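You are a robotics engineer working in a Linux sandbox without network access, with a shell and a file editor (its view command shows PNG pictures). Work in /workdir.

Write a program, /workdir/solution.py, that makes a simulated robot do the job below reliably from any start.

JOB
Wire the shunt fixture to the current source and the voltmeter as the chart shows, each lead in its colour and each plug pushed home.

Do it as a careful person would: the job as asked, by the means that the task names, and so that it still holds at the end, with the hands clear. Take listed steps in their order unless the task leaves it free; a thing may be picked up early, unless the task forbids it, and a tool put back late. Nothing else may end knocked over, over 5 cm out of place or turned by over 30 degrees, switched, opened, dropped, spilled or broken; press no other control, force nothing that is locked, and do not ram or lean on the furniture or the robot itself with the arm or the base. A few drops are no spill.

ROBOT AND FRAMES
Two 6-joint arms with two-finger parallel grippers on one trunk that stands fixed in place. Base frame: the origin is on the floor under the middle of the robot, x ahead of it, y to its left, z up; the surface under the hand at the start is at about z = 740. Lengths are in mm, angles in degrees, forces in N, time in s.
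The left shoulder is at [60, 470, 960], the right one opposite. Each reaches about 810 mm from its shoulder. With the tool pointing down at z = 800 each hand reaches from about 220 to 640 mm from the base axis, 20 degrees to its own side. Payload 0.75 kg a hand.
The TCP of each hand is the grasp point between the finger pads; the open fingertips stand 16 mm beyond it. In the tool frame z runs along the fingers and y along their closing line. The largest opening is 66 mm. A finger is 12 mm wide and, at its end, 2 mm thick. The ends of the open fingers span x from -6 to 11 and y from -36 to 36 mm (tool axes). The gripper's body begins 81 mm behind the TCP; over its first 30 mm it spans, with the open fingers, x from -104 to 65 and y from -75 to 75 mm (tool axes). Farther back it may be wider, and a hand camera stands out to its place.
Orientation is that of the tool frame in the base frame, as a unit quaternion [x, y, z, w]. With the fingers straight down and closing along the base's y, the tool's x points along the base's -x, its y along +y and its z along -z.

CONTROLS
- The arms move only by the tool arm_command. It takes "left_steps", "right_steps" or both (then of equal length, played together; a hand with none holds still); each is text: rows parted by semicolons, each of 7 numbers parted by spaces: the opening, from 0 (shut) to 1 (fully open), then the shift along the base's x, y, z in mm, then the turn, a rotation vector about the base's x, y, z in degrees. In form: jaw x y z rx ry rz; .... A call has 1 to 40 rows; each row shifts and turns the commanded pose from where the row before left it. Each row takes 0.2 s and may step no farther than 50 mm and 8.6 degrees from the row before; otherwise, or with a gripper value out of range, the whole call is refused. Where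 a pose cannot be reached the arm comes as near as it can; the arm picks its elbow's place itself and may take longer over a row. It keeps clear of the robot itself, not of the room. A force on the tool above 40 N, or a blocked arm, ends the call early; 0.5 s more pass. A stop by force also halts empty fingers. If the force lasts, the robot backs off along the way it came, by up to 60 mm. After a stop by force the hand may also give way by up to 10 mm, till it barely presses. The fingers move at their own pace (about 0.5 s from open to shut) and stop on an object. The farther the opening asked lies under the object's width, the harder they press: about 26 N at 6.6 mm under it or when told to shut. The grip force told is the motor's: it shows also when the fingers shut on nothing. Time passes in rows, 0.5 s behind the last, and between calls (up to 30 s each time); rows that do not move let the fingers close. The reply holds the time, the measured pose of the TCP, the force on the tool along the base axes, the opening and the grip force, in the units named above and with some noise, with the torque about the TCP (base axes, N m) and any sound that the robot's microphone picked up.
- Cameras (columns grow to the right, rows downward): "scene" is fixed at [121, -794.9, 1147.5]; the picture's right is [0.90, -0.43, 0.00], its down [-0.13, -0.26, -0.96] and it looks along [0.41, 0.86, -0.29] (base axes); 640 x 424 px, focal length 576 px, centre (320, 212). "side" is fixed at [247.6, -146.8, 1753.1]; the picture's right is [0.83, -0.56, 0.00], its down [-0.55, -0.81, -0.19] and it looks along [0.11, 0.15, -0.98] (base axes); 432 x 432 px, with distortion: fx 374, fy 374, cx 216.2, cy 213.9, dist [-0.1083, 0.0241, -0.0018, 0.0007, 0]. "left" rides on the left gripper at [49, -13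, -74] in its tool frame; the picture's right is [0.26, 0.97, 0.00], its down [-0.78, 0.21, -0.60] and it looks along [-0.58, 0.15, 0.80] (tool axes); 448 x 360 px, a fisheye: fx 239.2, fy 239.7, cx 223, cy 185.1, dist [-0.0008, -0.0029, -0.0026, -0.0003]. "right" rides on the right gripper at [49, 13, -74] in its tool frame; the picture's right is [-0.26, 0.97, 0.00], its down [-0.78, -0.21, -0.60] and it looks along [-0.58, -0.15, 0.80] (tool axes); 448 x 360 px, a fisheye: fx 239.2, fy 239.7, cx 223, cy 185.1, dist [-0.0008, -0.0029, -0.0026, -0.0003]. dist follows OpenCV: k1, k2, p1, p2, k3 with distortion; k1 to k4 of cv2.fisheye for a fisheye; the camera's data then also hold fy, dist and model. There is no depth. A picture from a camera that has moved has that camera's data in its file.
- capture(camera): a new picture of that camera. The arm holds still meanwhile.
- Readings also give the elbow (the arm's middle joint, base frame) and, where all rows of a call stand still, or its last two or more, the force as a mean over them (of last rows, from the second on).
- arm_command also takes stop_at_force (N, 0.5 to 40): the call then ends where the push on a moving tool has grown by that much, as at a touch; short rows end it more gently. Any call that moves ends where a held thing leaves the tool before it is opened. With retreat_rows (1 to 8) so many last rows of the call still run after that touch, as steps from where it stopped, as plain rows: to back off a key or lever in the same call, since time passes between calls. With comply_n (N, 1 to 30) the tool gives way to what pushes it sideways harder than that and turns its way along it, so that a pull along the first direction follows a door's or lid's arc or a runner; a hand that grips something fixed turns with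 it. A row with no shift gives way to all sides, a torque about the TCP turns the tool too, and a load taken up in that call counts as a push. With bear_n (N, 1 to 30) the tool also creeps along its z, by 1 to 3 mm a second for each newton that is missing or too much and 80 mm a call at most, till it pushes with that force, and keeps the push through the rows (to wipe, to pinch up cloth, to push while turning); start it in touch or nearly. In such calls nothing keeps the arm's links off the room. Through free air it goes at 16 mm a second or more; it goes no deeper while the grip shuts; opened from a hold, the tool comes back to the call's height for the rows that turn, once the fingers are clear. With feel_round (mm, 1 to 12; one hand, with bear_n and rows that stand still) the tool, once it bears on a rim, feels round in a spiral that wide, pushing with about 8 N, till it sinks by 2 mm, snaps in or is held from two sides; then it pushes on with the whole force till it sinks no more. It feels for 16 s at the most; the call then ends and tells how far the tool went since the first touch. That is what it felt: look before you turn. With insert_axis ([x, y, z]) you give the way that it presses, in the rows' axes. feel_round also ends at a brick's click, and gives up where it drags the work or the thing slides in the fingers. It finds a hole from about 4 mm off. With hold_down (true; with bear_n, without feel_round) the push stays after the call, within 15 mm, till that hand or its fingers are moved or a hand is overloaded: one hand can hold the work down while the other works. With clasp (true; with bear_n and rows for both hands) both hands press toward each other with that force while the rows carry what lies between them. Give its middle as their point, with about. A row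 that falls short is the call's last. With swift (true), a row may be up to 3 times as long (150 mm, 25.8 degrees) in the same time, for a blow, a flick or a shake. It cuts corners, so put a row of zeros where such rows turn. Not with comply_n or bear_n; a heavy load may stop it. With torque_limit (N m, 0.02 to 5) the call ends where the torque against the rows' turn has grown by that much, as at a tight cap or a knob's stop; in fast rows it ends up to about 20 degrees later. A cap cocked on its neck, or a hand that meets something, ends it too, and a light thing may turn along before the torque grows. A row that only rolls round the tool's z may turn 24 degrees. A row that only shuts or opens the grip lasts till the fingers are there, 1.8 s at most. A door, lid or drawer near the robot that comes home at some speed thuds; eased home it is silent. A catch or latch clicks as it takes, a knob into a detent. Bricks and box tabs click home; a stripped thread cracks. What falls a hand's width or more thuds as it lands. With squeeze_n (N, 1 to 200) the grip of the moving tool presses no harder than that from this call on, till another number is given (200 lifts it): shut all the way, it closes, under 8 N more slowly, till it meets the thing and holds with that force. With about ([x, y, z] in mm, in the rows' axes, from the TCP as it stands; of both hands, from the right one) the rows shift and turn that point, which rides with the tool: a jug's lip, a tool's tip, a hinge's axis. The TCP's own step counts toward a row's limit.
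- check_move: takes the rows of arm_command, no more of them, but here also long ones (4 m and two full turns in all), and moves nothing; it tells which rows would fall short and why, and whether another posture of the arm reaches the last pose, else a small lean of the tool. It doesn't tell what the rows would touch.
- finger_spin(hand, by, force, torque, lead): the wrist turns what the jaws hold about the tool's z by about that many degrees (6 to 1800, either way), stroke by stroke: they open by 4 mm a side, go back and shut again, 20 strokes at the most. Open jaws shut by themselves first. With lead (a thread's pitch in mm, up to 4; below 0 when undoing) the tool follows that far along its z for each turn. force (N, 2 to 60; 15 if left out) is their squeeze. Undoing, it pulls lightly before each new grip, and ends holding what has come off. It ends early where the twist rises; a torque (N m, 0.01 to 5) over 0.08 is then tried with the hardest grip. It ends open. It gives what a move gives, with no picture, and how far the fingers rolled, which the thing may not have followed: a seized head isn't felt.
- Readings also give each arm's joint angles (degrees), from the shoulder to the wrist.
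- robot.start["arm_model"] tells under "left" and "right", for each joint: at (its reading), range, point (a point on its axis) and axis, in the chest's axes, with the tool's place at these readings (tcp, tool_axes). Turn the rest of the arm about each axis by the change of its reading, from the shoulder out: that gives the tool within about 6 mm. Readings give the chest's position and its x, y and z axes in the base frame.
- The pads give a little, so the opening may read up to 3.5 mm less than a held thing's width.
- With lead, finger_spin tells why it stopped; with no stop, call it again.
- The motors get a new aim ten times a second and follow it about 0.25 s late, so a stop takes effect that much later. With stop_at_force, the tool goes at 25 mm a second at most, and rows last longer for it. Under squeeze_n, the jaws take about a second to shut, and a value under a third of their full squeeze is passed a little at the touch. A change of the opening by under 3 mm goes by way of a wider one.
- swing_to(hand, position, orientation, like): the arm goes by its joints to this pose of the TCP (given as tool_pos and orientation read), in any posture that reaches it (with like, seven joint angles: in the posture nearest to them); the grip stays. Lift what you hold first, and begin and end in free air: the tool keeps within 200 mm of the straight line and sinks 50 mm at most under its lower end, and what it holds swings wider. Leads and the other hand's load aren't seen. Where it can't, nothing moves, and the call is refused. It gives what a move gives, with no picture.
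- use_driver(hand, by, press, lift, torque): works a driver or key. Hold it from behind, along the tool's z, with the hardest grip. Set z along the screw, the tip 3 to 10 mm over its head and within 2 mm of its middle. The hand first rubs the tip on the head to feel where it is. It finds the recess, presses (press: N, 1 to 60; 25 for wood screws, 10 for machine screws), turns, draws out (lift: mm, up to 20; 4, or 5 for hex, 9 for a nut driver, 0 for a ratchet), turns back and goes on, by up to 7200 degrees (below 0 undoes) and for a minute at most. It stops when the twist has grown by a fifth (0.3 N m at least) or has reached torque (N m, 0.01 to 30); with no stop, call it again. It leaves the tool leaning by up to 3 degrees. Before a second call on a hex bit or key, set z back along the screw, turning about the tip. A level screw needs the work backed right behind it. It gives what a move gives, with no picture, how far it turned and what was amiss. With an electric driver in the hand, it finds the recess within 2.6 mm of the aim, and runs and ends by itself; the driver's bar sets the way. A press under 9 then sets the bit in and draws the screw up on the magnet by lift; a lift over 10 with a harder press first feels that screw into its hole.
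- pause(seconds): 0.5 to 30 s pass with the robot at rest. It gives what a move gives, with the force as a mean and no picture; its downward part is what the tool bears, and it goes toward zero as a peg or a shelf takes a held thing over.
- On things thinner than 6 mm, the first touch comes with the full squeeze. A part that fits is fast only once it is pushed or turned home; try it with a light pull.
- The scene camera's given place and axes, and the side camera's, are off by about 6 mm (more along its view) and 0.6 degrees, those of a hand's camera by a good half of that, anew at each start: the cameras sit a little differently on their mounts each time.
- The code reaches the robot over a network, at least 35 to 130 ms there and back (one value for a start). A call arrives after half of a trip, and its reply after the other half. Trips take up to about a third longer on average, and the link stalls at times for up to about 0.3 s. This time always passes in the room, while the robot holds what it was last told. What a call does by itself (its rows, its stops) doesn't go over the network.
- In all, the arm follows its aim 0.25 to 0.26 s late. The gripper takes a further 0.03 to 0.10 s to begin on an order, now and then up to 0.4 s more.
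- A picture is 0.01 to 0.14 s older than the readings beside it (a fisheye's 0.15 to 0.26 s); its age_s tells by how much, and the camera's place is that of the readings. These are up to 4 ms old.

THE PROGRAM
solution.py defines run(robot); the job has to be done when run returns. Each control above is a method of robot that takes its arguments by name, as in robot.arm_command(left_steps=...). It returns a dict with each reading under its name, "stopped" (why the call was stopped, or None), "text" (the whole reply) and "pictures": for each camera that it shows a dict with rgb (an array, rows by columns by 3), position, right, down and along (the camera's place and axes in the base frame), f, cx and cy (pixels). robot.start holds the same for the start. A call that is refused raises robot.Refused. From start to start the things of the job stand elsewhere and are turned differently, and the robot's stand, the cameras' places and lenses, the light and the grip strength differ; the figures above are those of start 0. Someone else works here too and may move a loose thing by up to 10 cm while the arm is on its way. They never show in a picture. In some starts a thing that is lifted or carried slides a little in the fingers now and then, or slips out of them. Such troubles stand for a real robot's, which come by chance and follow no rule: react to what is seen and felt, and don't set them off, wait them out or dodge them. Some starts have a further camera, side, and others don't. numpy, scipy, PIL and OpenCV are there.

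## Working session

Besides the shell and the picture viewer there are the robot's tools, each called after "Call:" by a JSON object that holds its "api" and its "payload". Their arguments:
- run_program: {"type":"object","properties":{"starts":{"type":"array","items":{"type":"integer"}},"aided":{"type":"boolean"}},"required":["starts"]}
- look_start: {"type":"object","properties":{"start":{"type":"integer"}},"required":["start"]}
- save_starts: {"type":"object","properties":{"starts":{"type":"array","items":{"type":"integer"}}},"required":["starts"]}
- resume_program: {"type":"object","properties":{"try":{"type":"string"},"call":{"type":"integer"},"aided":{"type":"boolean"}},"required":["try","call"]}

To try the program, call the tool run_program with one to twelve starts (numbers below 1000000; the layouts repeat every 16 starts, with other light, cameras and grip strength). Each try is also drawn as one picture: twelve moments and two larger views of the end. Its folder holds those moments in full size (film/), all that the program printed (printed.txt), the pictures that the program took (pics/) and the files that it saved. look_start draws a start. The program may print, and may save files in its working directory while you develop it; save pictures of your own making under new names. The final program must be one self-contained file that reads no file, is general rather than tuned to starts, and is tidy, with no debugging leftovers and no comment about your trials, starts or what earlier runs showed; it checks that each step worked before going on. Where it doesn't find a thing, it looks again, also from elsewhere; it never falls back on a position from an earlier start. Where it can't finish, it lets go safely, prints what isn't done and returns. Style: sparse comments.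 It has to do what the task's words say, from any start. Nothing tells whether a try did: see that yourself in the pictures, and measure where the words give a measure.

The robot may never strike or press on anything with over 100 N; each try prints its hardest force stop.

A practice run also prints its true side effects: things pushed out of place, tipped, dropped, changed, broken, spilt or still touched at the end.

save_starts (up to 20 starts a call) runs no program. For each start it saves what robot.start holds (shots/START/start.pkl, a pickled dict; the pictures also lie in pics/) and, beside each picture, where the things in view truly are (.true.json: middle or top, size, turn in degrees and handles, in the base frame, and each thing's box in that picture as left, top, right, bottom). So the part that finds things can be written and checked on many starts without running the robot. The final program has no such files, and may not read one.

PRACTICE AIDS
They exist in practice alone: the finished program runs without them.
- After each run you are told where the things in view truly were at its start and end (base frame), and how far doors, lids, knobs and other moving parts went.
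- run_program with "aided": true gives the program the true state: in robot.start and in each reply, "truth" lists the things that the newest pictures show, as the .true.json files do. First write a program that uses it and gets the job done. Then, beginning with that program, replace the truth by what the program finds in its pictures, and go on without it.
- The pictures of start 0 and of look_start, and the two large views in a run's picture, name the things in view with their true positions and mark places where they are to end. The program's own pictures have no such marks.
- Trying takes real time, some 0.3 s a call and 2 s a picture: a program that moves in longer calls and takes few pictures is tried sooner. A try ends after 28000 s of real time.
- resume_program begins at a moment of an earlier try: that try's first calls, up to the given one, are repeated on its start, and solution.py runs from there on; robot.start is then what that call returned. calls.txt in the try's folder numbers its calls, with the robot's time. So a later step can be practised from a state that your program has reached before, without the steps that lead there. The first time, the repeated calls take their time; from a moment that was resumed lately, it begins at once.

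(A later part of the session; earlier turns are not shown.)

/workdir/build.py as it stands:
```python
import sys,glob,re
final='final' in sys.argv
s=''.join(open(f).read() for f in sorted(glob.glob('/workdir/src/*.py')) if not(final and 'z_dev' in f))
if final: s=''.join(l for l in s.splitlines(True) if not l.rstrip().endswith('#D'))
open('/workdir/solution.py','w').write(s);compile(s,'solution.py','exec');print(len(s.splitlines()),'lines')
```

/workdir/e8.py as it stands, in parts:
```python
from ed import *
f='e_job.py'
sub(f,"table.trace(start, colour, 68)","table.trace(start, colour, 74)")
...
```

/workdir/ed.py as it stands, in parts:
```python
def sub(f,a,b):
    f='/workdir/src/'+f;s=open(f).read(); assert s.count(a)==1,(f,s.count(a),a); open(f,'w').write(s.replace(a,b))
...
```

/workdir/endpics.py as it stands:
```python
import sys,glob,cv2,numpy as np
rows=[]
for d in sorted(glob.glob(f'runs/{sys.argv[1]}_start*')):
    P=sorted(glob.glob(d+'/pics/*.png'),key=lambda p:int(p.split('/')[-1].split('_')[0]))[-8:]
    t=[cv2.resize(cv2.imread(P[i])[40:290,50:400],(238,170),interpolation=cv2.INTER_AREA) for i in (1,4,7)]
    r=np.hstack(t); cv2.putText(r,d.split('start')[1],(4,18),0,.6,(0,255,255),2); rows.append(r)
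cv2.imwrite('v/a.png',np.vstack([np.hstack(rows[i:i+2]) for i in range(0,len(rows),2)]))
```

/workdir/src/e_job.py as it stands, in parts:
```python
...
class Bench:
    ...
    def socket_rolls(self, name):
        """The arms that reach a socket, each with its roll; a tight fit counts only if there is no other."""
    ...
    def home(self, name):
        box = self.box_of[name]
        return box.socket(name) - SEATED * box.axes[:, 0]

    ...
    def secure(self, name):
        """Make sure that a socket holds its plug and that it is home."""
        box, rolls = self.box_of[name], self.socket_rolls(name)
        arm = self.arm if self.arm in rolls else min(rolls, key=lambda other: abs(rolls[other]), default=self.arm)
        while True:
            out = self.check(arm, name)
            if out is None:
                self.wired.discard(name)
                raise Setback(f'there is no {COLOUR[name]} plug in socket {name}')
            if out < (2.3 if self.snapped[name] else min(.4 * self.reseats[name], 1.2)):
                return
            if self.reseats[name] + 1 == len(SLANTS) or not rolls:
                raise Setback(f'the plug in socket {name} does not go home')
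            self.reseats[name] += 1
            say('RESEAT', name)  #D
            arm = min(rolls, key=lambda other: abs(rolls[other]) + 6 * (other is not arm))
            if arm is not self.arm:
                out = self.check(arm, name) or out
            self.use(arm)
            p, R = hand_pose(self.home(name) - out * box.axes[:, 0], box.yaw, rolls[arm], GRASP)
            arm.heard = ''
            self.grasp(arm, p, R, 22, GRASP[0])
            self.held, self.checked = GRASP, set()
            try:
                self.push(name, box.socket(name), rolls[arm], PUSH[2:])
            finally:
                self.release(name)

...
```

Call:
{"api": "run_program", "payload": {"starts": [6009,6011,6013,6015,6004,6007,6012,6014,6002,6006,6010,6000], "aided": false}}

```text
start 6009: the program ran to its end; ended at 787 s after 489 calls; force stops 0; side effects: none; picture: runs/033_start6009/film.png
truly, at the start (base frame, mm): red patch lead middle [288.0, -112.0, 743.0]; red banana plug middle [396.0, -65.0, 746.0], turned -79.0 degrees; red banana plug middle [406.0, -113.0, 746.0], turned -79.0 degrees; black patch lead middle [250.0, 174.0, 743.0]; black banana plug middle [366.0, 155.0, 746.0], turned -111.0 degrees; black banana plug middle [349.0, 110.0, 746.0], turned -111.0 degrees; yellow patch lead middle [312.0, -228.0, 743.0]; yellow banana plug middle [418.0, -177.0, 746.0], turned -76.0 degrees; yellow banana plug middle [429.0, -224.0, 746.0], turned -76.0 degrees; blue patch lead middle [319.0, 63.0, 743.0]; blue banana plug middle [435.0, 86.0, 746.0], turned -91.0 degrees; blue banana plug middle [434.0, 38.0, 746.0], turned -91.0 degrees; bench voltmeter middle [553.0, -165.0, 787.0], turned -90.0 degrees; shunt fixture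 middle [553.0, -10.0, 797.0], turned -90.0 degrees; brass thumb nut middle [365.0, 287.0, 750.0], turned -90.0 degrees; brass thumb nut middle [420.0, 287.0, 750.0], turned -90.0 degrees
truly, at the end (base frame, mm): red patch lead middle [373.0, 63.0, 757.0]; red banana plug middle [484.0, 107.0, 776.0], turned -90.0 degrees; red banana plug middle [484.0, 47.0, 776.0], turned -90.0 degrees; black patch lead middle [384.0, 39.0, 759.0]; black banana plug middle [484.0, 145.0, 776.0], turned -90.0 degrees; black banana plug middle [484.0, -67.0, 776.0], turned -91.0 degrees; yellow patch lead middle [374.0, -57.0, 761.0]; yellow banana plug middle [484.0, 9.0, 776.0], turned -90.0 degrees; yellow banana plug middle [485.0, -126.0, 776.0], turned -90.0 degrees; blue patch lead middle [376.0, -81.0, 758.0]; blue banana plug middle [484.0, -29.0, 776.0], turned -90.0 degrees; blue banana plug middle [485.0, -163.0, 776.0], turned -91.0 degrees; brass thumb nut middle [365.0, 287.0, 750.0], turned -90.0 degrees; steel pillar middle [380.0, 340.0, 752.0], turned -90.0 degrees; brass thumb nut middle [420.0, 287.0, 750.0], turned -90.0 degrees; steel pillar middle [430.0, 340.0, 752.0], turned -90.0 degrees
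All eight plugs are home.

start 6011: the program ran to its end; ended at 876 s after 538 calls; force stops 0; side effects: none; picture: runs/033_start6011/film.png
truly, at the start (base frame, mm): red patch lead middle [321.0, -34.0, 743.0]; red banana plug middle [438.0, -12.0, 746.0], turned -92.0 degrees; red banana plug middle [435.0, -60.0, 746.0], turned -92.0 degrees; black patch lead middle [320.0, 128.0, 743.0]; black banana plug middle [404.0, 211.0, 746.0], turned -57.0 degrees; black banana plug middle [430.0, 170.0, 746.0], turned -57.0 degrees; yellow patch lead middle [315.0, -157.0, 743.0]; yellow banana plug middle [428.0, -123.0, 746.0], turned -85.0 degrees; yellow banana plug middle [432.0, -171.0, 746.0], turned -85.0 degrees; blue patch lead middle [299.0, 40.0, 743.0]; blue banana plug middle [405.0, 93.0, 746.0], turned -74.0 degrees; blue banana plug middle [417.0, 46.0, 746.0], turned -74.0 degrees; brass thumb nut middle [365.0, 287.0, 750.0], turned -90.0 degrees; brass thumb nut middle [420.0, 287.0, 750.0], turned -90.0 degrees; current source middle [549.0, 152.0, 787.0], turned -85.0 degrees; steel pillar middle [380.0, 340.0, 752.0], turned -90.0 degrees
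truly, at the end (base frame, mm): red patch lead middle [383.0, 41.0, 759.0]; red banana plug middle [483.0, 108.0, 776.0], turned -85.0 degrees; red banana plug middle [485.0, 48.0, 776.0], turned -91.0 degrees; black patch lead middle [381.0, 37.0, 760.0]; black banana plug middle [480.0, 146.0, 776.0], turned -85.0 degrees; black banana plug middle [484.0, -66.0, 776.0], turned -91.0 degrees; yellow patch lead middle [375.0, -63.0, 760.0]; yellow banana plug middle [485.0, 10.0, 776.0], turned -90.0 degrees; yellow banana plug middle [485.0, -127.0, 776.0], turned -89.0 degrees; blue patch lead middle [382.0, -70.0, 757.0]; blue banana plug middle [484.0, -28.0, 776.0], turned -91.0 degrees; blue banana plug middle [485.0, -164.0, 776.0], turned -91.0 degrees; brass thumb nut middle [365.0, 287.0, 750.0], turned -90.0 degrees; steel pillar middle [380.0, 340.0, 752.0], turned -90.0 degrees; brass thumb nut middle [420.0, 287.0, 750.0], turned -90.0 degrees; red test board middle [310.0, 410.0, 748.0], turned -94.0 degrees
All eight plugs are home.

start 6013: the program ran to its end; ended at 803 s after 500 calls; force stops 0; side effects: none; picture: runs/033_start6013/film.png
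truly, at the start (base frame, mm): red patch lead middle [290.0, -36.0, 743.0]; red banana plug middle [408.0, -29.0, 746.0], turned -98.0 degrees; red banana plug middle [401.0, -77.0, 746.0], turned -98.0 degrees; black patch lead middle [267.0, 152.0, 743.0]; black banana plug middle [379.0, 188.0, 746.0], turned -84.0 degrees; black banana plug middle [384.0, 140.0, 746.0], turned -84.0 degrees; yellow patch lead middle [288.0, -137.0, 743.0]; yellow banana plug middle [401.0, -169.0, 746.0], turned -118.0 degrees; yellow banana plug middle [378.0, -211.0, 746.0], turned -118.0 degrees; blue patch lead middle [263.0, 54.0, 743.0]; blue banana plug middle [381.0, 56.0, 746.0], turned -101.0 degrees; blue banana plug middle [372.0, 9.0, 746.0], turned -101.0 degrees; brass thumb nut middle [365.0, 287.0, 750.0], turned -90.0 degrees; brass thumb nut middle [420.0, 287.0, 750.0], turned -90.0 degrees; current source middle [553.0, 145.0, 787.0], turned -90.0 degrees; steel pillar middle [380.0, 340.0, 752.0], turned -90.0 degrees
truly, at the end (base frame, mm): red patch lead middle [371.0, 76.0, 757.0]; red banana plug middle [484.0, 107.0, 776.0], turned -90.0 degrees; red banana plug middle [484.0, 47.0, 776.0], turned -90.0 degrees; black patch lead middle [383.0, 38.0, 762.0]; black banana plug middle [484.0, 145.0, 776.0], turned -90.0 degrees; black banana plug middle [484.0, -67.0, 776.0], turned -90.0 degrees; yellow patch lead middle [379.0, -60.0, 762.0]; yellow banana plug middle [484.0, 9.0, 776.0], turned -90.0 degrees; yellow banana plug middle [497.0, -127.0, 776.0], turned -92.0 degrees; blue patch lead middle [380.0, -100.0, 758.0]; blue banana plug middle [484.0, -29.0, 776.0], turned -90.0 degrees; blue banana plug middle [496.0, -165.0, 776.0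], turned -91.0 degrees; brass thumb nut middle [365.0, 287.0, 750.0], turned -90.0 degrees; steel pillar middle [380.0, 340.0, 752.0], turned -90.0 degrees; brass thumb nut middle [420.0, 287.0, 750.0], turned -90.0 degrees; red test board middle [310.0, 410.0, 748.0], turned -94.0 degrees
All eight plugs are home.

start 6015: the program ran to its end; ended at 860 s after 530 calls; force stops 0; side effects: none; picture: runs/033_start6015/film.png
truly, at the start (base frame, mm): red patch lead middle [329.0, -58.0, 743.0]; red banana plug middle [440.0, -18.0, 746.0], turned -82.0 degrees; red banana plug middle [447.0, -65.0, 746.0], turned -82.0 degrees; black patch lead middle [327.0, 240.0, 743.0]; black banana plug middle [444.0, 227.0, 746.0], turned -108.0 degrees; black banana plug middle [429.0, 181.0, 746.0], turned -108.0 degrees; yellow patch lead middle [290.0, -160.0, 743.0]; yellow banana plug middle [408.0, -165.0, 746.0], turned -104.0 degrees; yellow banana plug middle [396.0, -211.0, 746.0], turned -104.0 degrees; blue patch lead middle [270.0, 62.0, 743.0]; blue banana plug middle [386.0, 81.0, 746.0], turned -93.0 degrees; blue banana plug middle [384.0, 33.0, 746.0], turned -93.0 degrees; brass thumb nut middle [365.0, 287.0, 750.0], turned -90.0 degrees; brass thumb nut middle [420.0, 287.0, 750.0], turned -90.0 degrees; current source middle [553.0, 145.0, 787.0], turned -90.0 degrees; brass thumb nut middle [475.0, 287.0, 750.0], turned -90.0 degrees
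truly, at the end (base frame, mm): red patch lead middle [391.0, 30.0, 766.0]; red banana plug middle [484.0, 107.0, 776.0], turned -90.0 degrees; red banana plug middle [484.0, 47.0, 776.0], turned -90.0 degrees; black patch lead middle [385.0, 26.0, 761.0]; black banana plug middle [484.0, 145.0, 776.0], turned -89.0 degrees; black banana plug middle [485.0, -67.0, 776.0], turned -90.0 degrees; yellow patch lead middle [376.0, -57.0, 757.0]; yellow banana plug middle [484.0, 9.0, 776.0], turned -90.0 degrees; yellow banana plug middle [489.0, -126.0, 776.0], turned -94.0 degrees; blue patch lead middle [375.0, -87.0, 760.0]; blue banana plug middle [485.0, -29.0, 776.0], turned -90.0 degrees; blue banana plug middle [486.0, -164.0, 776.0], turned -94.0 degrees; brass thumb nut middle [365.0, 287.0, 750.0], turned -90.0 degrees; steel pillar middle [380.0, 340.0, 752.0], turned -90.0 degrees; brass thumb nut middle [420.0, 287.0, 750.0], turned -90.0 degrees; red test board middle [310.0, 410.0, 748.0], turned -94.0 degrees
Trying again: something lies in the way of the fingers
All eight plugs are home.

start 6004: the program ran to its end; ended at 952 s after 594 calls; force stops 0; side effects: none; picture: runs/033_start6004/film.png
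truly, at the start (base frame, mm): red patch lead middle [332.0, -68.0, 744.0]; red banana plug middle [448.0, -90.0, 746.0], turned -115.0 degrees; red banana plug middle [430.0, -131.0, 746.0], turned -113.0 degrees; black patch lead middle [314.0, 103.0, 743.0]; black banana plug middle [429.0, 126.0, 746.0], turned -91.0 degrees; black banana plug middle [428.0, 78.0, 746.0], turned -91.0 degrees; yellow patch lead middle [287.0, -204.0, 743.0]; yellow banana plug middle [404.0, -214.0, 746.0], turned -107.0 degrees; yellow banana plug middle [391.0, -260.0, 746.0], turned -107.0 degrees; blue patch lead middle [281.0, -70.0, 743.0]; blue banana plug middle [369.0, 8.0, 747.0], turned -62.0 degrees; blue banana plug middle [397.0, -38.0, 746.0], turned -64.0 degrees; bench voltmeter middle [553.0, -215.0, 787.0], turned -90.0 degrees; brass thumb nut middle [365.0, 237.0, 750.0], turned -90.0 degrees; current source middle [540.0, 97.0, 787.0], turned -88.0 degrees; brass thumb nut middle [420.0, 237.0, 750.0], turned -90.0 degrees
truly, at the end (base frame, mm): red patch lead middle [395.0, -31.0, 763.0]; red banana plug middle [473.0, 57.0, 776.0], turned -87.0 degrees; red banana plug middle [484.0, -5.0, 776.0], turned -89.0 degrees; black patch lead middle [379.0, -21.0, 760.0]; black banana plug middle [471.0, 95.0, 776.0], turned -88.0 degrees; black banana plug middle [486.0, -119.0, 776.0], turned -90.0 degrees; yellow patch lead middle [377.0, -110.0, 756.0]; yellow banana plug middle [485.0, -43.0, 776.0], turned -89.0 degrees; yellow banana plug middle [489.0, -175.0, 776.0], turned -91.0 degrees; blue patch lead middle [400.0, -121.0, 766.0]; blue banana plug middle [488.0, -213.0, 776.0], turned -91.0 degrees; blue banana plug middle [486.0, -81.0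, 776.0], turned -90.0 degrees; brass thumb nut middle [365.0, 237.0, 750.0], turned -90.0 degrees; steel pillar middle [380.0, 290.0, 752.0], turned -90.0 degrees; red test board middle [310.0, 360.0, 748.0], turned -94.0 degrees; white retaining cap middle [250.0, 389.0, 748.0], turned -90.0 degrees
All eight plugs are home.

start 6007: the program ran to its end; ended at 913 s after 571 calls; force stops 0; side effects: none; picture: runs/033_start6007/film.png
truly, at the start (base frame, mm): red patch lead middle [324.0, -110.0, 743.0]; red banana plug middle [434.0, -69.0, 746.0], turned -81.0 degrees; red banana plug middle [442.0, -116.0, 746.0], turned -81.0 degrees; black patch lead middle [270.0, 154.0, 743.0]; black banana plug middle [377.0, 202.0, 746.0], turned -78.0 degrees; black banana plug middle [387.0, 155.0, 746.0], turned -78.0 degrees; yellow patch lead middle [363.0, -211.0, 743.0]; yellow banana plug middle [467.0, -156.0, 746.0], turned -74.0 degrees; yellow banana plug middle [480.0, -202.0, 746.0], turned -74.0 degrees; blue patch lead middle [302.0, 42.0, 743.0]; blue banana plug middle [419.0, 30.0, 746.0], turned -108.0 degrees; blue banana plug middle [404.0, -16.0, 746.0], turned -108.0 degrees; brass thumb nut middle [365.0, 287.0, 750.0], turned -90.0 degrees; brass thumb nut middle [420.0, 287.0, 750.0], turned -90.0 degrees; current source middle [537.0, 150.0, 787.0], turned -87.0 degrees; steel pillar middle [380.0, 340.0, 752.0], turned -90.0 degrees
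truly, at the end (base frame, mm): red patch lead middle [365.0, 65.0, 759.0]; red banana plug middle [471.0, 108.0, 776.0], turned -87.0 degrees; red banana plug middle [485.0, 42.0, 776.0], turned -87.0 degrees; black patch lead middle [381.0, 29.0, 759.0]; black banana plug middle [468.0, 146.0, 776.0], turned -87.0 degrees; black banana plug middle [491.0, -71.0, 776.0], turned -88.0 degrees; yellow patch lead middle [393.0, -74.0, 756.0]; yellow banana plug middle [487.0, 4.0, 776.0], turned -86.0 degrees; yellow banana plug middle [516.0, -131.0, 776.0], turned -90.0 degrees; blue patch lead middle [393.0, -109.0, 760.0]; blue banana plug middle [489.0, -34.0, 776.0], turned -87.0 degrees; blue banana plug middle [517.0, -170.0, 776.0], turned -90.0 degrees; brass thumb nut middle [365.0, 287.0, 750.0], turned -90.0 degrees; steel pillar middle [380.0, 340.0, 752.0], turned -90.0 degrees; brass thumb nut middle [420.0, 287.0, 750.0], turned -90.0 degrees; red test board middle [310.0, 410.0, 748.0], turned -94.0 degrees
All eight plugs are home.

start 6012: the program ran to its end; ended at 917 s after 556 calls; force stops 0; side effects: none; picture: runs/033_start6012/film.png
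truly, at the start (base frame, mm): red patch lead middle [292.0, -50.0, 743.0]; red banana plug middle [409.0, -48.0, 746.0], turned -101.0 degrees; red banana plug middle [400.0, -95.0, 746.0], turned -101.0 degrees; black patch lead middle [315.0, 126.0, 743.0]; black banana plug middle [408.0, 200.0, 746.0], turned -63.0 degrees; black banana plug middle [428.0, 156.0, 746.0], turned -64.0 degrees; yellow patch lead middle [249.0, -176.0, 743.0]; yellow banana plug middle [363.0, -147.0, 746.0], turned -88.0 degrees; yellow banana plug middle [365.0, -195.0, 746.0], turned -88.0 degrees; blue patch lead middle [314.0, 3.0, 746.0]; blue banana plug middle [416.0, 52.0, 746.0], turned 120.0 degrees; blue banana plug middle [425.0, 26.0, 747.0], turned 99.0 degrees; bench voltmeter middle [567.0, -169.0, 787.0], turned -89.0 degrees; shunt fixture middle [553.0, -10.0, 797.0], turned -90.0 degrees; brass thumb nut middle [365.0, 287.0, 750.0], turned -90.0 degrees; brass thumb nut middle [420.0, 287.0, 750.0], turned -90.0 degrees
truly, at the end (base frame, mm): red patch lead middle [374.0, 73.0, 756.0]; red banana plug middle [484.0, 107.0, 776.0], turned -90.0 degrees; red banana plug middle [483.0, 47.0, 776.0], turned -90.0 degrees; black patch lead middle [384.0, 37.0, 758.0]; black banana plug middle [484.0, 145.0, 776.0], turned -90.0 degrees; black banana plug middle [484.0, -67.0, 776.0], turned -90.0 degrees; yellow patch lead middle [381.0, -67.0, 761.0]; yellow banana plug middle [484.0, 9.0, 776.0], turned -90.0 degrees; yellow banana plug middle [498.0, -131.0, 776.0], turned -90.0 degrees; blue patch lead middle [385.0, -89.0, 761.0]; blue banana plug middle [498.0, -169.0, 776.0], turned 90.0 degrees; blue banana plug middle [484.0, -29.0, 776.0],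 turned 90.0 degrees; brass thumb nut middle [365.0, 287.0, 750.0], turned -90.0 degrees; steel pillar middle [380.0, 340.0, 752.0], turned -90.0 degrees; brass thumb nut middle [420.0, 287.0, 750.0], turned -90.0 degrees; steel pillar middle [430.0, 340.0, 752.0], turned -90.0 degrees
Trying again: the blue lead is caught on the way
Trying again: the fingers did not close on the lead alone
All eight plugs are home.

start 6014: the program ran to its end; ended at 996 s after 598 calls; force stops 0; side effects: none; picture: runs/033_start6014/film.png
truly, at the start (base frame, mm): red patch lead middle [285.0, -148.0, 743.0]; red banana plug middle [388.0, -92.0, 746.0], turned -73.0 degrees; red banana plug middle [402.0, -138.0, 746.0], turned -73.0 degrees; black patch lead middle [266.0, 88.0, 743.0]; black banana plug middle [370.0, 143.0, 746.0], turned -74.0 degrees; black banana plug middle [383.0, 96.0, 746.0], turned -74.0 degrees; yellow patch lead middle [283.0, -225.0, 743.0]; yellow banana plug middle [398.0, -203.0, 746.0], turned -91.0 degrees; yellow banana plug middle [397.0, -251.0, 746.0], turned -91.0 degrees; blue patch lead middle [328.0, 8.0, 743.0]; blue banana plug middle [446.0, 15.0, 746.0], turned -99.0 degrees; blue banana plug middle [439.0, -33.0, 746.0], turned -99.0 degrees; bench voltmeter middle [558.0, -220.0, 787.0], turned -95.0 degrees; brass thumb nut middle [365.0, 237.0, 750.0], turned -90.0 degrees; shunt fixture middle [553.0, -60.0, 797.0], turned -90.0 degrees; current source middle [553.0, 95.0, 787.0], turned -90.0 degrees
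truly, at the end (base frame, mm): red patch lead middle [381.0, -6.0, 760.0]; red banana plug middle [484.0, 57.0, 776.0], turned -89.0 degrees; red banana plug middle [484.0, -3.0, 776.0], turned -90.0 degrees; black patch lead middle [384.0, -19.0, 761.0]; black banana plug middle [484.0, 95.0, 776.0], turned -90.0 degrees; black banana plug middle [484.0, -117.0, 776.0], turned -91.0 degrees; yellow patch lead middle [378.0, -107.0, 759.0]; yellow banana plug middle [485.0, -41.0, 776.0], turned -90.0 degrees; yellow banana plug middle [493.0, -176.0, 776.0], turned -95.0 degrees; blue patch lead middle [384.0, -120.0, 756.0]; blue banana plug middle [484.0, -79.0, 776.0], turned -91.0 degrees; blue banana plug middle [490.0, -213.0, 776.0], turned -95.0 degrees; brass thumb nut middle [365.0, 237.0, 750.0], turned -90.0 degrees; steel pillar middle [380.0, 290.0, 752.0], turned -90.0 degrees; red test board middle [310.0, 360.0, 748.0], turned -94.0 degrees; brass thumb nut middle [420.0, 237.0, 750.0], turned -90.0 degrees
Trying again: the right arm was stopped: stopped in row 3 (right hand): the held thing left the tool; the commanded pose is now the measured one
All eight plugs are home.

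start 6002: the program ran to its end; ended at 1000 s after 640 calls; force stops 1, the hardest at 40 N; side effects: none; picture: runs/033_start6002/film.png
truly, at the start (base frame, mm): red patch lead middle [286.0, -66.0, 743.0]; red banana plug middle [403.0, -57.0, 746.0], turned -97.0 degrees; red banana plug middle [397.0, -104.0, 746.0], turned -97.0 degrees; black patch lead middle [318.0, 150.0, 743.0]; black banana plug middle [422.0, 210.0, 746.0], turned -67.0 degrees; black banana plug middle [432.0, 165.0, 746.0], turned -70.0 degrees; yellow patch lead middle [269.0, -153.0, 743.0]; yellow banana plug middle [385.0, -170.0, 746.0], turned -110.0 degrees; yellow banana plug middle [368.0, -215.0, 746.0], turned -110.0 degrees; blue patch lead middle [300.0, 63.0, 745.0]; blue banana plug middle [421.0, 71.0, 746.0], turned 97.0 degrees; blue banana plug middle [403.0, 43.0, 747.0], turned 70.0 degrees; bench voltmeter middle [543.0, -168.0, 787.0], turned -93.0 degrees; current source middle [553.0, 145.0, 787.0], turned -90.0 degrees; shunt fixture middle [553.0, -10.0, 797.0], turned -90.0 degrees; brass thumb nut middle [365.0, 287.0, 750.0], turned -90.0 degrees
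truly, at the end (base frame, mm): red patch lead middle [394.0, 43.0, 754.0]; red banana plug middle [484.0, 107.0, 776.0], turned -90.0 degrees; red banana plug middle [494.0, 57.0, 776.0], turned -96.0 degrees; black patch lead middle [379.0, 48.0, 758.0]; black banana plug middle [484.0, 145.0, 776.0], turned -90.0 degrees; black banana plug middle [481.0, -56.0, 776.0], turned -97.0 degrees; yellow patch lead middle [374.0, -43.0, 759.0]; yellow banana plug middle [490.0, 20.0, 776.0], turned -96.0 degrees; yellow banana plug middle [477.0, -125.0, 776.0], turned -94.0 degrees; blue patch lead middle [440.0, -29.0, 770.0]; blue banana plug middle [484.0, -18.0, 776.0], turned 84.0 degrees; blue banana plug middle [474.0, -163.0, 776.0], turned 86.0 degrees; brass thumb nut middle [365.0, 287.0, 750.0], turned -90.0 degrees; steel pillar middle [380.0, 340.0, 752.0], turned -90.0 degrees; brass thumb nut middle [420.0, 287.0, 750.0], turned -90.0 degrees; steel pillar middle [430.0, 340.0, 752.0], turned -90.0 degrees
Trying again: the left arm was stopped: stopped in row 4 (left hand): the force on the tool passed its limit at 40 N (the readings are from after the stop); the commanded pose is now the measured one
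All eight plugs are home.

start 6006: the program ran to its end; ended at 780 s after 482 calls; force stops 0; side effects: none; picture: runs/033_start6006/film.png
truly, at the start (base frame, mm): red patch lead middle [261.0, -40.0, 743.0]; red banana plug middle [375.0, -11.0, 746.0], turned -88.0 degrees; red banana plug middle [377.0, -59.0, 746.0], turned -88.0 degrees; black patch lead middle [225.0, 128.0, 742.0]; black banana plug middle [341.0, 146.0, 746.0], turned -93.0 degrees; black banana plug middle [339.0, 99.0, 746.0], turned -93.0 degrees; yellow patch lead middle [291.0, -146.0, 743.0]; yellow banana plug middle [405.0, -175.0, 746.0], turned -116.0 degrees; yellow banana plug middle [384.0, -218.0, 746.0], turned -116.0 degrees; blue patch lead middle [313.0, 65.0, 743.0]; blue banana plug middle [429.0, 90.0, 746.0], turned -91.0 degrees; blue banana plug middle [428.0, 42.0, 746.0], turned -91.0 degrees; bench voltmeter middle [553.0, -165.0, 787.0], turned -90.0 degrees; brass thumb nut middle [365.0, 287.0, 750.0], turned -90.0 degrees; shunt fixture middle [553.0, -10.0, 797.0], turned -90.0 degrees; brass thumb nut middle [420.0, 287.0, 750.0], turned -90.0 degrees
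truly, at the end (base frame, mm): red patch lead middle [378.0, 52.0, 757.0]; red banana plug middle [484.0, 107.0, 776.0], turned -90.0 degrees; red banana plug middle [484.0, 47.0, 776.0], turned -89.0 degrees; black patch lead middle [387.0, 46.0, 760.0]; black banana plug middle [484.0, 145.0, 776.0], turned -90.0 degrees; black banana plug middle [484.0, -67.0, 776.0], turned -90.0 degrees; yellow patch lead middle [373.0, -56.0, 762.0]; yellow banana plug middle [484.0, 9.0, 776.0], turned -90.0 degrees; yellow banana plug middle [484.0, -127.0, 776.0], turned -90.0 degrees; blue patch lead middle [384.0, -66.0, 759.0]; blue banana plug middle [484.0, -29.0, 776.0], turned -90.0 degrees; blue banana plug middle [484.0, -165.0, 776.0], turned -91.0 degrees; brass thumb nut middle [365.0, 287.0, 750.0], turned -90.0 degrees; steel pillar middle [380.0, 340.0, 752.0], turned -90.0 degrees; brass thumb nut middle [420.0, 287.0, 750.0], turned -90.0 degrees; steel pillar middle [430.0, 340.0, 752.0], turned -90.0 degrees
All eight plugs are home.

start 6010: the program ran to its end; ended at 874 s after 534 calls; force stops 0; side effects: none; picture: runs/033_start6010/film.png
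truly, at the start (base frame, mm): red patch lead middle [315.0, -49.0, 743.0]; red banana plug middle [431.0, -22.0, 746.0], turned -82.0 degrees; red banana plug middle [430.0, -69.0, 746.0], turned -93.0 degrees; black patch lead middle [289.0, 221.0, 743.0]; black banana plug middle [396.0, 172.0, 746.0], turned -126.0 degrees; black banana plug middle [368.0, 133.0, 746.0], turned -126.0 degrees; yellow patch lead middle [315.0, -125.0, 744.0]; yellow banana plug middle [428.0, -162.0, 746.0], turned -114.0 degrees; yellow banana plug middle [403.0, -199.0, 746.0], turned -118.0 degrees; blue patch lead middle [279.0, 2.0, 744.0]; blue banana plug middle [380.0, 64.0, 746.0], turned -69.0 degrees; blue banana plug middle [395.0, 19.0, 746.0], turned -74.0 degrees; bench voltmeter middle [553.0, -165.0, 787.0], turned -90.0 degrees; shunt fixture middle [553.0, -10.0, 797.0], turned -90.0 degrees; current source middle [534.0, 150.0, 787.0], turned -88.0 degrees; brass thumb nut middle [365.0, 287.0, 750.0], turned -90.0 degrees
truly, at the end (base frame, mm): red patch lead middle [366.0, 61.0, 788.0]; red banana plug middle [467.0, 110.0, 776.0], turned -88.0 degrees; red banana plug middle [484.0, 47.0, 776.0], turned -90.0 degrees; black patch lead middle [375.0, 33.0, 759.0]; black banana plug middle [465.0, 148.0, 776.0], turned -88.0 degrees; black banana plug middle [485.0, -67.0, 776.0], turned -90.0 degrees; yellow patch lead middle [374.0, -57.0, 758.0]; yellow banana plug middle [484.0, 9.0, 776.0], turned -90.0 degrees; yellow banana plug middle [484.0, -127.0, 776.0], turned -90.0 degrees; blue patch lead middle [374.0, -97.0, 759.0]; blue banana plug middle [484.0, -29.0, 776.0], turned -90.0 degrees; blue banana plug middle [484.0, -165.0, 776.0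], turned -90.0 degrees; brass thumb nut middle [365.0, 287.0, 750.0], turned -90.0 degrees; steel pillar middle [380.0, 340.0, 752.0], turned -90.0 degrees; brass thumb nut middle [420.0, 287.0, 750.0], turned -90.0 degrees; steel pillar middle [430.0, 340.0, 752.0], turned -90.0 degrees
Trying again: the fingers did not close on the lead alone
All eight plugs are home.

start 6000: the program ran to its end; ended at 843 s after 514 calls; force stops 0; side effects: none; picture: runs/033_start6000/film.png
truly, at the start (base frame, mm): red patch lead middle [325.0, -21.0, 747.0]; red banana plug middle [426.0, -59.0, 747.0], turned 75.0 degrees; red banana plug middle [423.0, -87.0, 746.0], turned 54.0 degrees; black patch lead middle [329.0, 148.0, 743.0]; black banana plug middle [446.0, 165.0, 746.0], turned -94.0 degrees; black banana plug middle [443.0, 117.0, 746.0], turned -94.0 degrees; yellow patch lead middle [295.0, -201.0, 743.0]; yellow banana plug middle [412.0, -185.0, 746.0], turned -94.0 degrees; yellow banana plug middle [408.0, -233.0, 746.0], turned -94.0 degrees; blue patch lead middle [332.0, 6.0, 744.0]; blue banana plug middle [448.0, 34.0, 746.0], turned -88.0 degrees; blue banana plug middle [447.0, -14.0, 746.0], turned -91.0 degrees; brass thumb nut middle [365.0, 287.0, 750.0], turned -90.0 degrees; current source middle [554.0, 153.0, 787.0], turned -86.0 degrees; brass thumb nut middle [420.0, 287.0, 750.0], turned -90.0 degrees; bench voltmeter middle [554.0, -170.0, 787.0], turned -89.0 degrees
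truly, at the end (base frame, mm): red patch lead middle [379.0, 52.0, 758.0]; red banana plug middle [488.0, 110.0, 776.0], turned -86.0 degrees; red banana plug middle [484.0, 47.0, 776.0], turned -90.0 degrees; black patch lead middle [387.0, 47.0, 758.0]; black banana plug middle [485.0, 148.0, 776.0], turned -86.0 degrees; black banana plug middle [484.0, -67.0, 776.0], turned -90.0 degrees; yellow patch lead middle [374.0, -61.0, 762.0]; yellow banana plug middle [484.0, 9.0, 776.0], turned -90.0 degrees; yellow banana plug middle [485.0, -133.0, 776.0], turned -89.0 degrees; blue patch lead middle [386.0, -68.0, 760.0]; blue banana plug middle [484.0, -29.0, 776.0], turned -90.0 degrees; blue banana plug middle [485.0, -171.0, 776.0], turned -90.0 degrees; brass thumb nut middle [365.0, 287.0, 750.0], turned -90.0 degrees; steel pillar middle [380.0, 340.0, 752.0], turned -90.0 degrees; brass thumb nut middle [420.0, 287.0, 750.0], turned -90.0 degrees; steel pillar middle [430.0, 340.0, 752.0], turned -90.0 degrees
All eight plugs are home.
```

```bash
cd /workdir && ls runs/033_start6002/pics | grep png | tr '\n' ' ' | sed 's/.png//g; s/_right/r/g; s/_left/l/g'; python3 -c "
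import cv2,numpy as np,glob
P=sorted(glob.glob('runs/033_start6002/pics/*.png'),key=lambda p:int(p.split('/')[-1].split('_')[0]))[-8:]
t=[cv2.resize(cv2.imread(P[i])[50:230,110:340],None,fx=2,fy=2,interpolation=cv2.INTER_CUBIC) for i in (2,3,4)]
cv2.imwrite('v/b.png',np.hstack(t))"; python3 endpics.py 033; python3 -c "
import cv2,numpy as np
a=cv2.imread('/workdir/v/a.png');b=cv2.imread('/workdir/v/b.png');b=cv2.copyMakeBorder(b,0,0,0,a.shape[1]-b.shape[1],0);cv2.imwrite('/workdir/v/c.png',np.vstack([a,b]))"; echo; awk '$1>=430 && $1<=486' runs/029_start4002/out.txt | grep -v "held\|carry" | cut -c1-150
```

```text
000l 000r 000_scene 000_side 006l 011r 014r 017r 022l 025l 028l 031l 035l 041r 044r 046r 050r 053r 056r 061l 067r 083r 095r 097r 099r 102r 116r 118r 120r 125l 130r 146r 155r 157r 159r 162r 170r 173r 175r 177r 189r 192r 195r 199l 203l 218l 229l 231l 233l 235l 246l 248l 250l 255r 258r 273r 285r 287r 289r 291r 303r 305r 307r 312l 315l 329l 352r 355r 368r 372r 375r 377r 379r 391r 395r 398r 401l 404l 418l 425l 427l 429l 431l 442l 444l 446l 450r 453r 467r 478r 480r 482r 484r 497r 502l 522l 539l 559l 563l 565l 570r 573r 586r 592r 594r 596r 598r 610r 612r 614r 616r 618r 621r 625r 631l 651l 671l 676r 678r 680r 683r 687r 692l 694l 
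430 push 4 1 [ 1.66  0.35 -0.58] T [-27.3  -0.4  -1.1] yaw 0 tilt 89 box [554.0, -10.0] 
431 push 8 4.5 [ 7.73  0.19 -0.24] T [-21.3  -0.3  -0.1] yaw 0 tilt 90 box [554.0, -10.0] 
432 push 12 7.5 [10.27  0.41 -0.44] T [-19.3  -0.3  -0.1] yaw 0 tilt 90 box [554.0, -10.0] 
433 push 14 9.5 [10.68  0.51 -0.86] T [-18.3  -0.3  -0.1] yaw -1 tilt 90 box [554.0, -10.0] 
434 push 14 11 [10.98  0.78 -0.96] T [-18.3  -0.3  -0.1] yaw 0 tilt 90 box [554.0, -10.0] 
435 push 14 12.5 [13.26  2.21 -0.54] T [-17.7  -0.5  -0.1] yaw 1 tilt 90 box [555.0, -9.0] 
441 sight SHUNT FIXTURE 0.9 0.9 [ 1.14 -0.06  0.  ] -1.1
441 check B [-3.65 -0.66 -0.05  1.36 -0.1 ] 0.78 T [-17.7  -0.5  -1.1] yaw 2 tilt 92 box [555.0, -9.0]
441 RESEAT B
443 MOVE miss [ 1.32  1.9  16.91]
447 sight SHUNT FIXTURE 0.89 0.89 [0.84 0.97 0.  ] 0.1
447 check B [-4.01 -0.65 -0.06  0.98 -0.01] 0.8 T [-17.7  -0.5  -1.1] yaw 2 tilt 92 box [555.0, -9.0]
451 over [-1.07 -0.05 -0.44]
453 down [-2.1   1.79 -2.18] 22.0
455 grip [-3.19 -0.01 -2.08] 11.2
456 push 12 7.5 [ 7.13 -0.68 -2.5 ] T [-17.7  -0.5  -1.1] yaw 1 tilt 91 box [555.0, -9.0] 
457 push 14 9.5 [ 7.66 -0.64 -2.43] T [-17.7  -0.5  -1.1] yaw 1 tilt 91 box [555.0, -9.0] 
458 push 14 11 [ 7.93 -1.15 -2.79] T [-16.7  -1.5  -1.1] yaw 2 tilt 92 box [555.0, -9.0] 
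459 push 14 12.5 [ 8.02 -1.05 -2.89] T [-16.7  -1.5  -1.1] yaw 2 tilt 92 box [555.0, -9.0] 
460 push 14 14 [ 8.12 -1.05 -2.89] T [-16.7  -1.5  -1.1] yaw 2 tilt 92 box [555.0, -9.0] 
467 sight SHUNT FIXTURE 0.89 0.89 [ 0.14 -0.81  0.  ] -0.5
467 check B [-2.19 -0.25  0.03  0.54  0.2 ] 0.77 T [-16.7  -0.5  -1.1] yaw 1 tilt 92 box [555.0, -9.0]
467 RESEAT B
471 over [-1.63 -0.33 -0.73]
474 down [-4.01 -2.49 -2.52] 21.3
476 grip [-4.53 -0.9  -2.69] 11.1
477 push 12 7.5 [ 7.7  -0.46 -3.01] T [-15.7  -0.5  -1.1] yaw 1 tilt 92 box [555.0, -9.0] 
478 heard snap
478 push 14 9.5 [ 9.09 -0.21 -2.91] T [-13.7  -0.4  -1.1] yaw 1 tilt 92 box [555.0, -9.0] snap
479 bottom [ 9.29 -0.34 -3.02] T [-13.7  -0.4  -1.1] yaw 1 tilt 92 box [555.0, -9.0]
486 sight SHUNT FIXTURE 0.87 0.87 [-0.55  0.33  0.  ] 0.2
486 check B [ 0.01 -0.13 -0.09  0.06 -0.27] 0.85 T [-13.7  -0.4  -0.1] yaw 1 tilt 91 box [555.0, -9.0]
```

View /workdir/v/c.png

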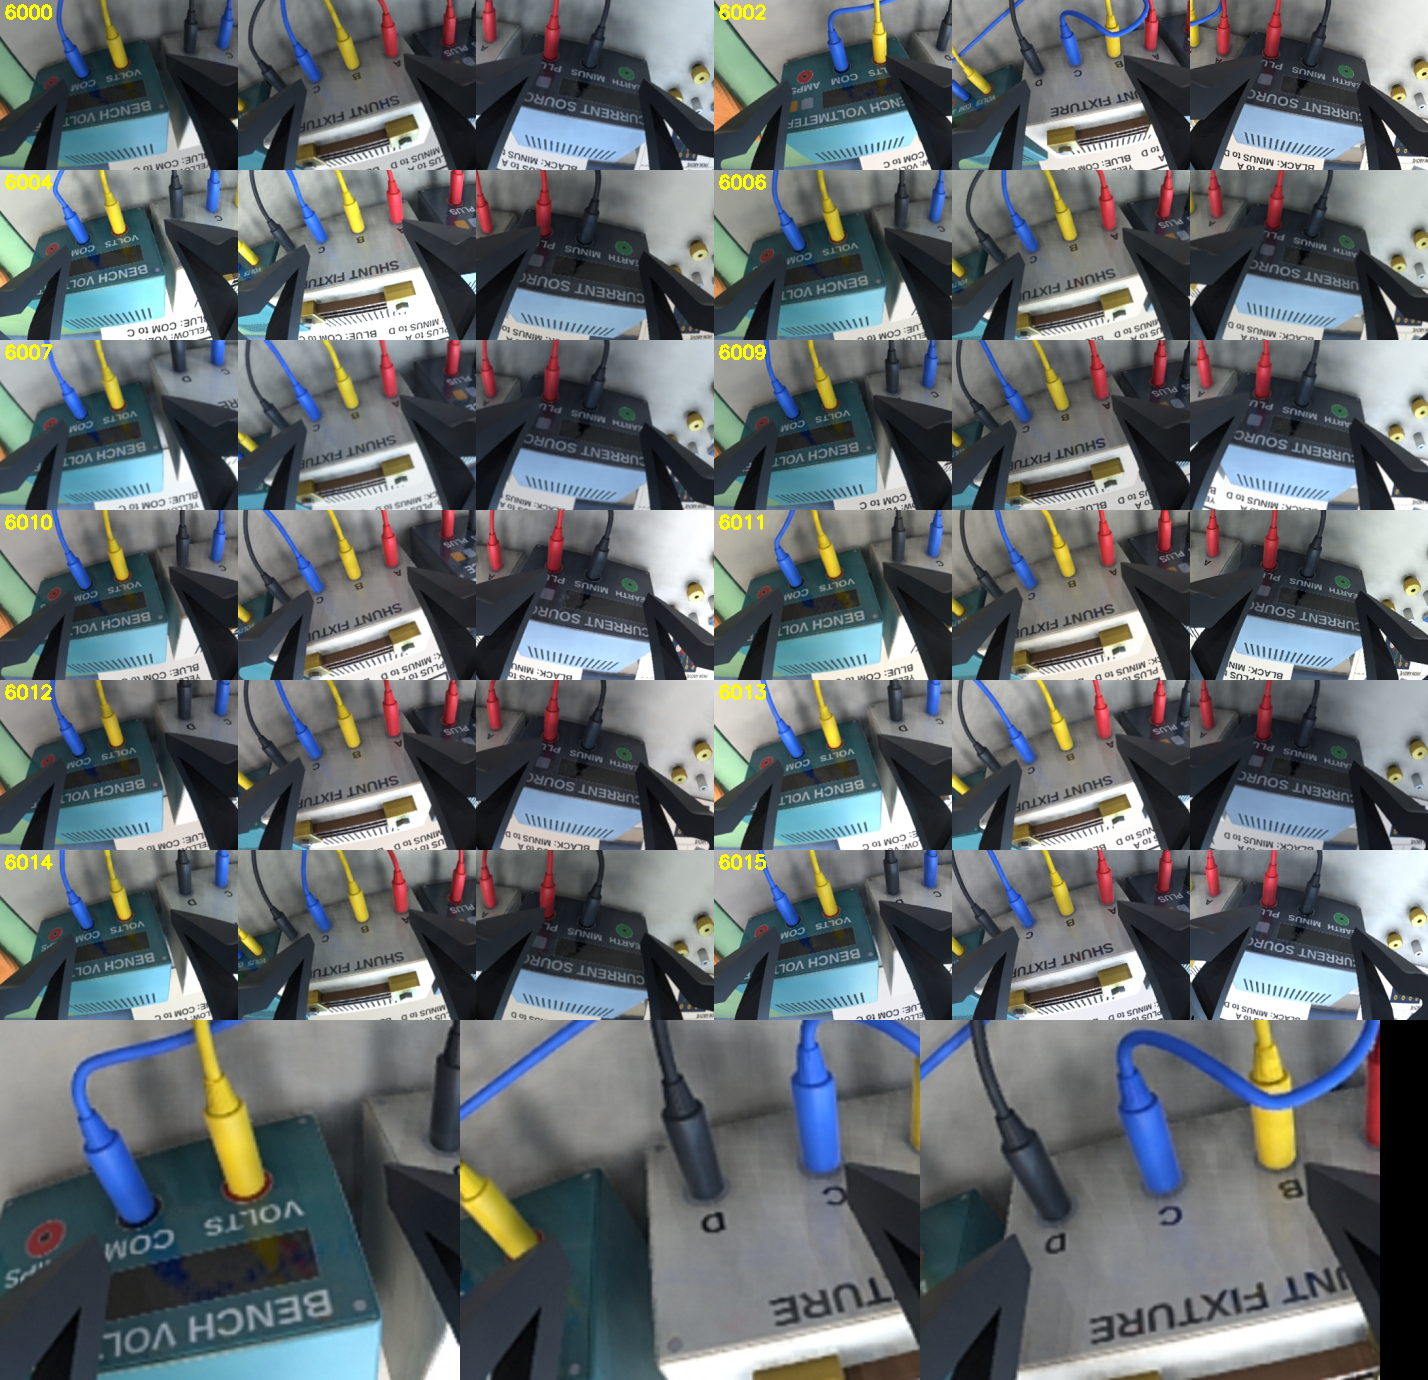

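```bash
cd /workdir && cat > /tmp/e.py <<'E'
from ed import *
f='e_job.py'
sub(f,"""            arm = min(rolls, key=lambda other: abs(rolls[other]) + 6 * (other is not arm))
""","""            change = 6 if self.reseats[name] == 1 else -18
            arm = min(rolls, key=lambda other: abs(rolls[other]) + change * (other is not arm))
""")
sub(f,'''"""Make sure that a socket holds its plug and that it is home."""''','''"""Make sure that a socket holds its plug and that it is home; the arms take turns at pushing it again."""''')
E
PYTHONPATH=. python3 /tmp/e.py && python3 build.py && cat >> solution.py <<'E'


_push = Bench.push


def _weak(self, name, mouth, roll, stages):
    say('PUSHING', name, self.reseats[name], self.arm.side, roll, {a.side: r for a, r in self.socket_rolls(name).items()})
    if name in 'ABCD' and self.reseats[name] < 2 and len(self.socket_rolls(name)) > 1:
        stages = ((4, 1), (8, 4.5), (10, 5)) if self.reseats[name] == 0 else ((9, 1),)
    return _push(self, name, mouth, roll, stages)


Bench.push = _weak
E
python3 -c "import solution"
```

```text
1712 lines
```

```bash
cd /workdir; ls; ls runs | tail -5; tail -40 solution.py; diff -r src src_v13
```

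```text
__pycache__
base.py
build.py
bx.py
ctl.py
e1.py
e2.py
e3.py
e4.py
e5.py
e6.py
e7.py
e8.py
ed.py
endpics.py
fing.py
fing2.py
fit1.py
g.pkl
geo.py
jan.py
kid.py
kin.py
lg.py
mk_ck.py
mk_ds.py
mk_ih.py
mkexp.sh
mont.py
mounts.pkl
mv.py
obs.pkl
obs2.pkl
off.py
out.txt
pics
plot.py
plugfit.py
prof
resume
rp.py
runs
sheet.py
shm.py
shots
shw.py
sm.sh
solution.py
solution_final_021.py
solution_final_030.py
solution_final_031.py
src
src_v1
src_v10
src_v11
src_v12
src_v13
src_v2
src_v3
src_v4
src_v5
src_v6
src_v7
src_v8
src_v9
st.py
start0
starts.pkl
t1.py
t10.py
t11.py
t12.py
t12.txt
t13.py
t14.py
t15.py
t16.py
t17.py
t18.py
t18.txt
t19.py
t2.py
t20.py
t20.txt
t21.py
t22.py
t23.py
t24.py
t25.py
t26.py
t27.py
t28.py
t29.py
t3.py
t30.py
t31.py
t32.py
t33.py
t34.py
t35.py
t36.py
t37.py
t38.py
t39.py
t4.py
t40.py
t41.py
t42.py
t43.py
t44.pkl
t44.py
t44.txt
t45.py
t46.py
t47.py
t48.py
t49.py
t5.py
t50.py
t51.py
t52.py
t53.py
t54.py
t55.py
t56.py
t57.py
t58.py
t59.py
t6.py
t60.py
t61.py
t62.py
t63.py
t64.py
t65.py
t66.py
t67.py
t68.py
t7.py
t70.py
t71.py
t72.py
t73.py
t8.py
t9.py
tau.pkl
tmpl.py
tr.py
unused.py
v
vis0.py
x_exp.py
033_start6011
033_start6012
033_start6013
033_start6014
033_start6015
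        self._r, self.start, self.Refused = robot, robot.start, robot.Refused
        self._note('start', {}, robot.start)

    def _note(self, name, kw, o):
        o = dict(o); o['pictures'] = {k: dict(p, rgb=cv2.imencode('.png', np.ascontiguousarray(p['rgb']))[1]) for k, p in (o.get('pictures') or {}).items()}
        _LOG.append((name, kw, o))
        for t in o.get('truth') or []: _TRUE[t['name']] = t

    def __getattr__(self, name):
        def call(**kw):
            o = getattr(self._r, name)(**kw); self._note(name, kw, o); return o
        return call


_run = run


def run(robot):
    global _OUT
    _OUT = open('out.txt', 'w'); t0, c0 = _time.time(), _time.process_time()
    try:
        _run(_Logged(robot))
    except Exception:
        say(_tb.format_exc()); print(_tb.format_exc()[-600:])
    finally:
        say('real', _time.time() - t0, 'cpu', _time.process_time() - c0, 'pictures', sum(e[0] == 'capture' for e in _LOG))
        _pickle.dump(_LOG, open('log.pkl', 'wb'))


_push = Bench.push


def _weak(self, name, mouth, roll, stages):
    say('PUSHING', name, self.reseats[name], self.arm.side, roll, {a.side: r for a, r in self.socket_rolls(name).items()})
    if name in 'ABCD' and self.reseats[name] < 2 and len(self.socket_rolls(name)) > 1:
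        stages = ((4, 1), (8, 4.5), (10, 5)) if self.reseats[name] == 0 else ((9, 1),)
    return _push(self, name, mouth, roll, stages)


Bench.push = _weak
diff -r src/e_job.py src_v13/e_job.py
716c716
<         """Make sure that a socket holds its plug and that it is home; the arms take turns at pushing it again."""
---
>         """Make sure that a socket holds its plug and that it is home."""
730,731c730
<             change = 6 if self.reseats[name] == 1 else -18
<             arm = min(rolls, key=lambda other: abs(rolls[other]) + change * (other is not arm))
---
>             arm = min(rolls, key=lambda other: abs(rolls[other]) + 6 * (other is not arm))
```

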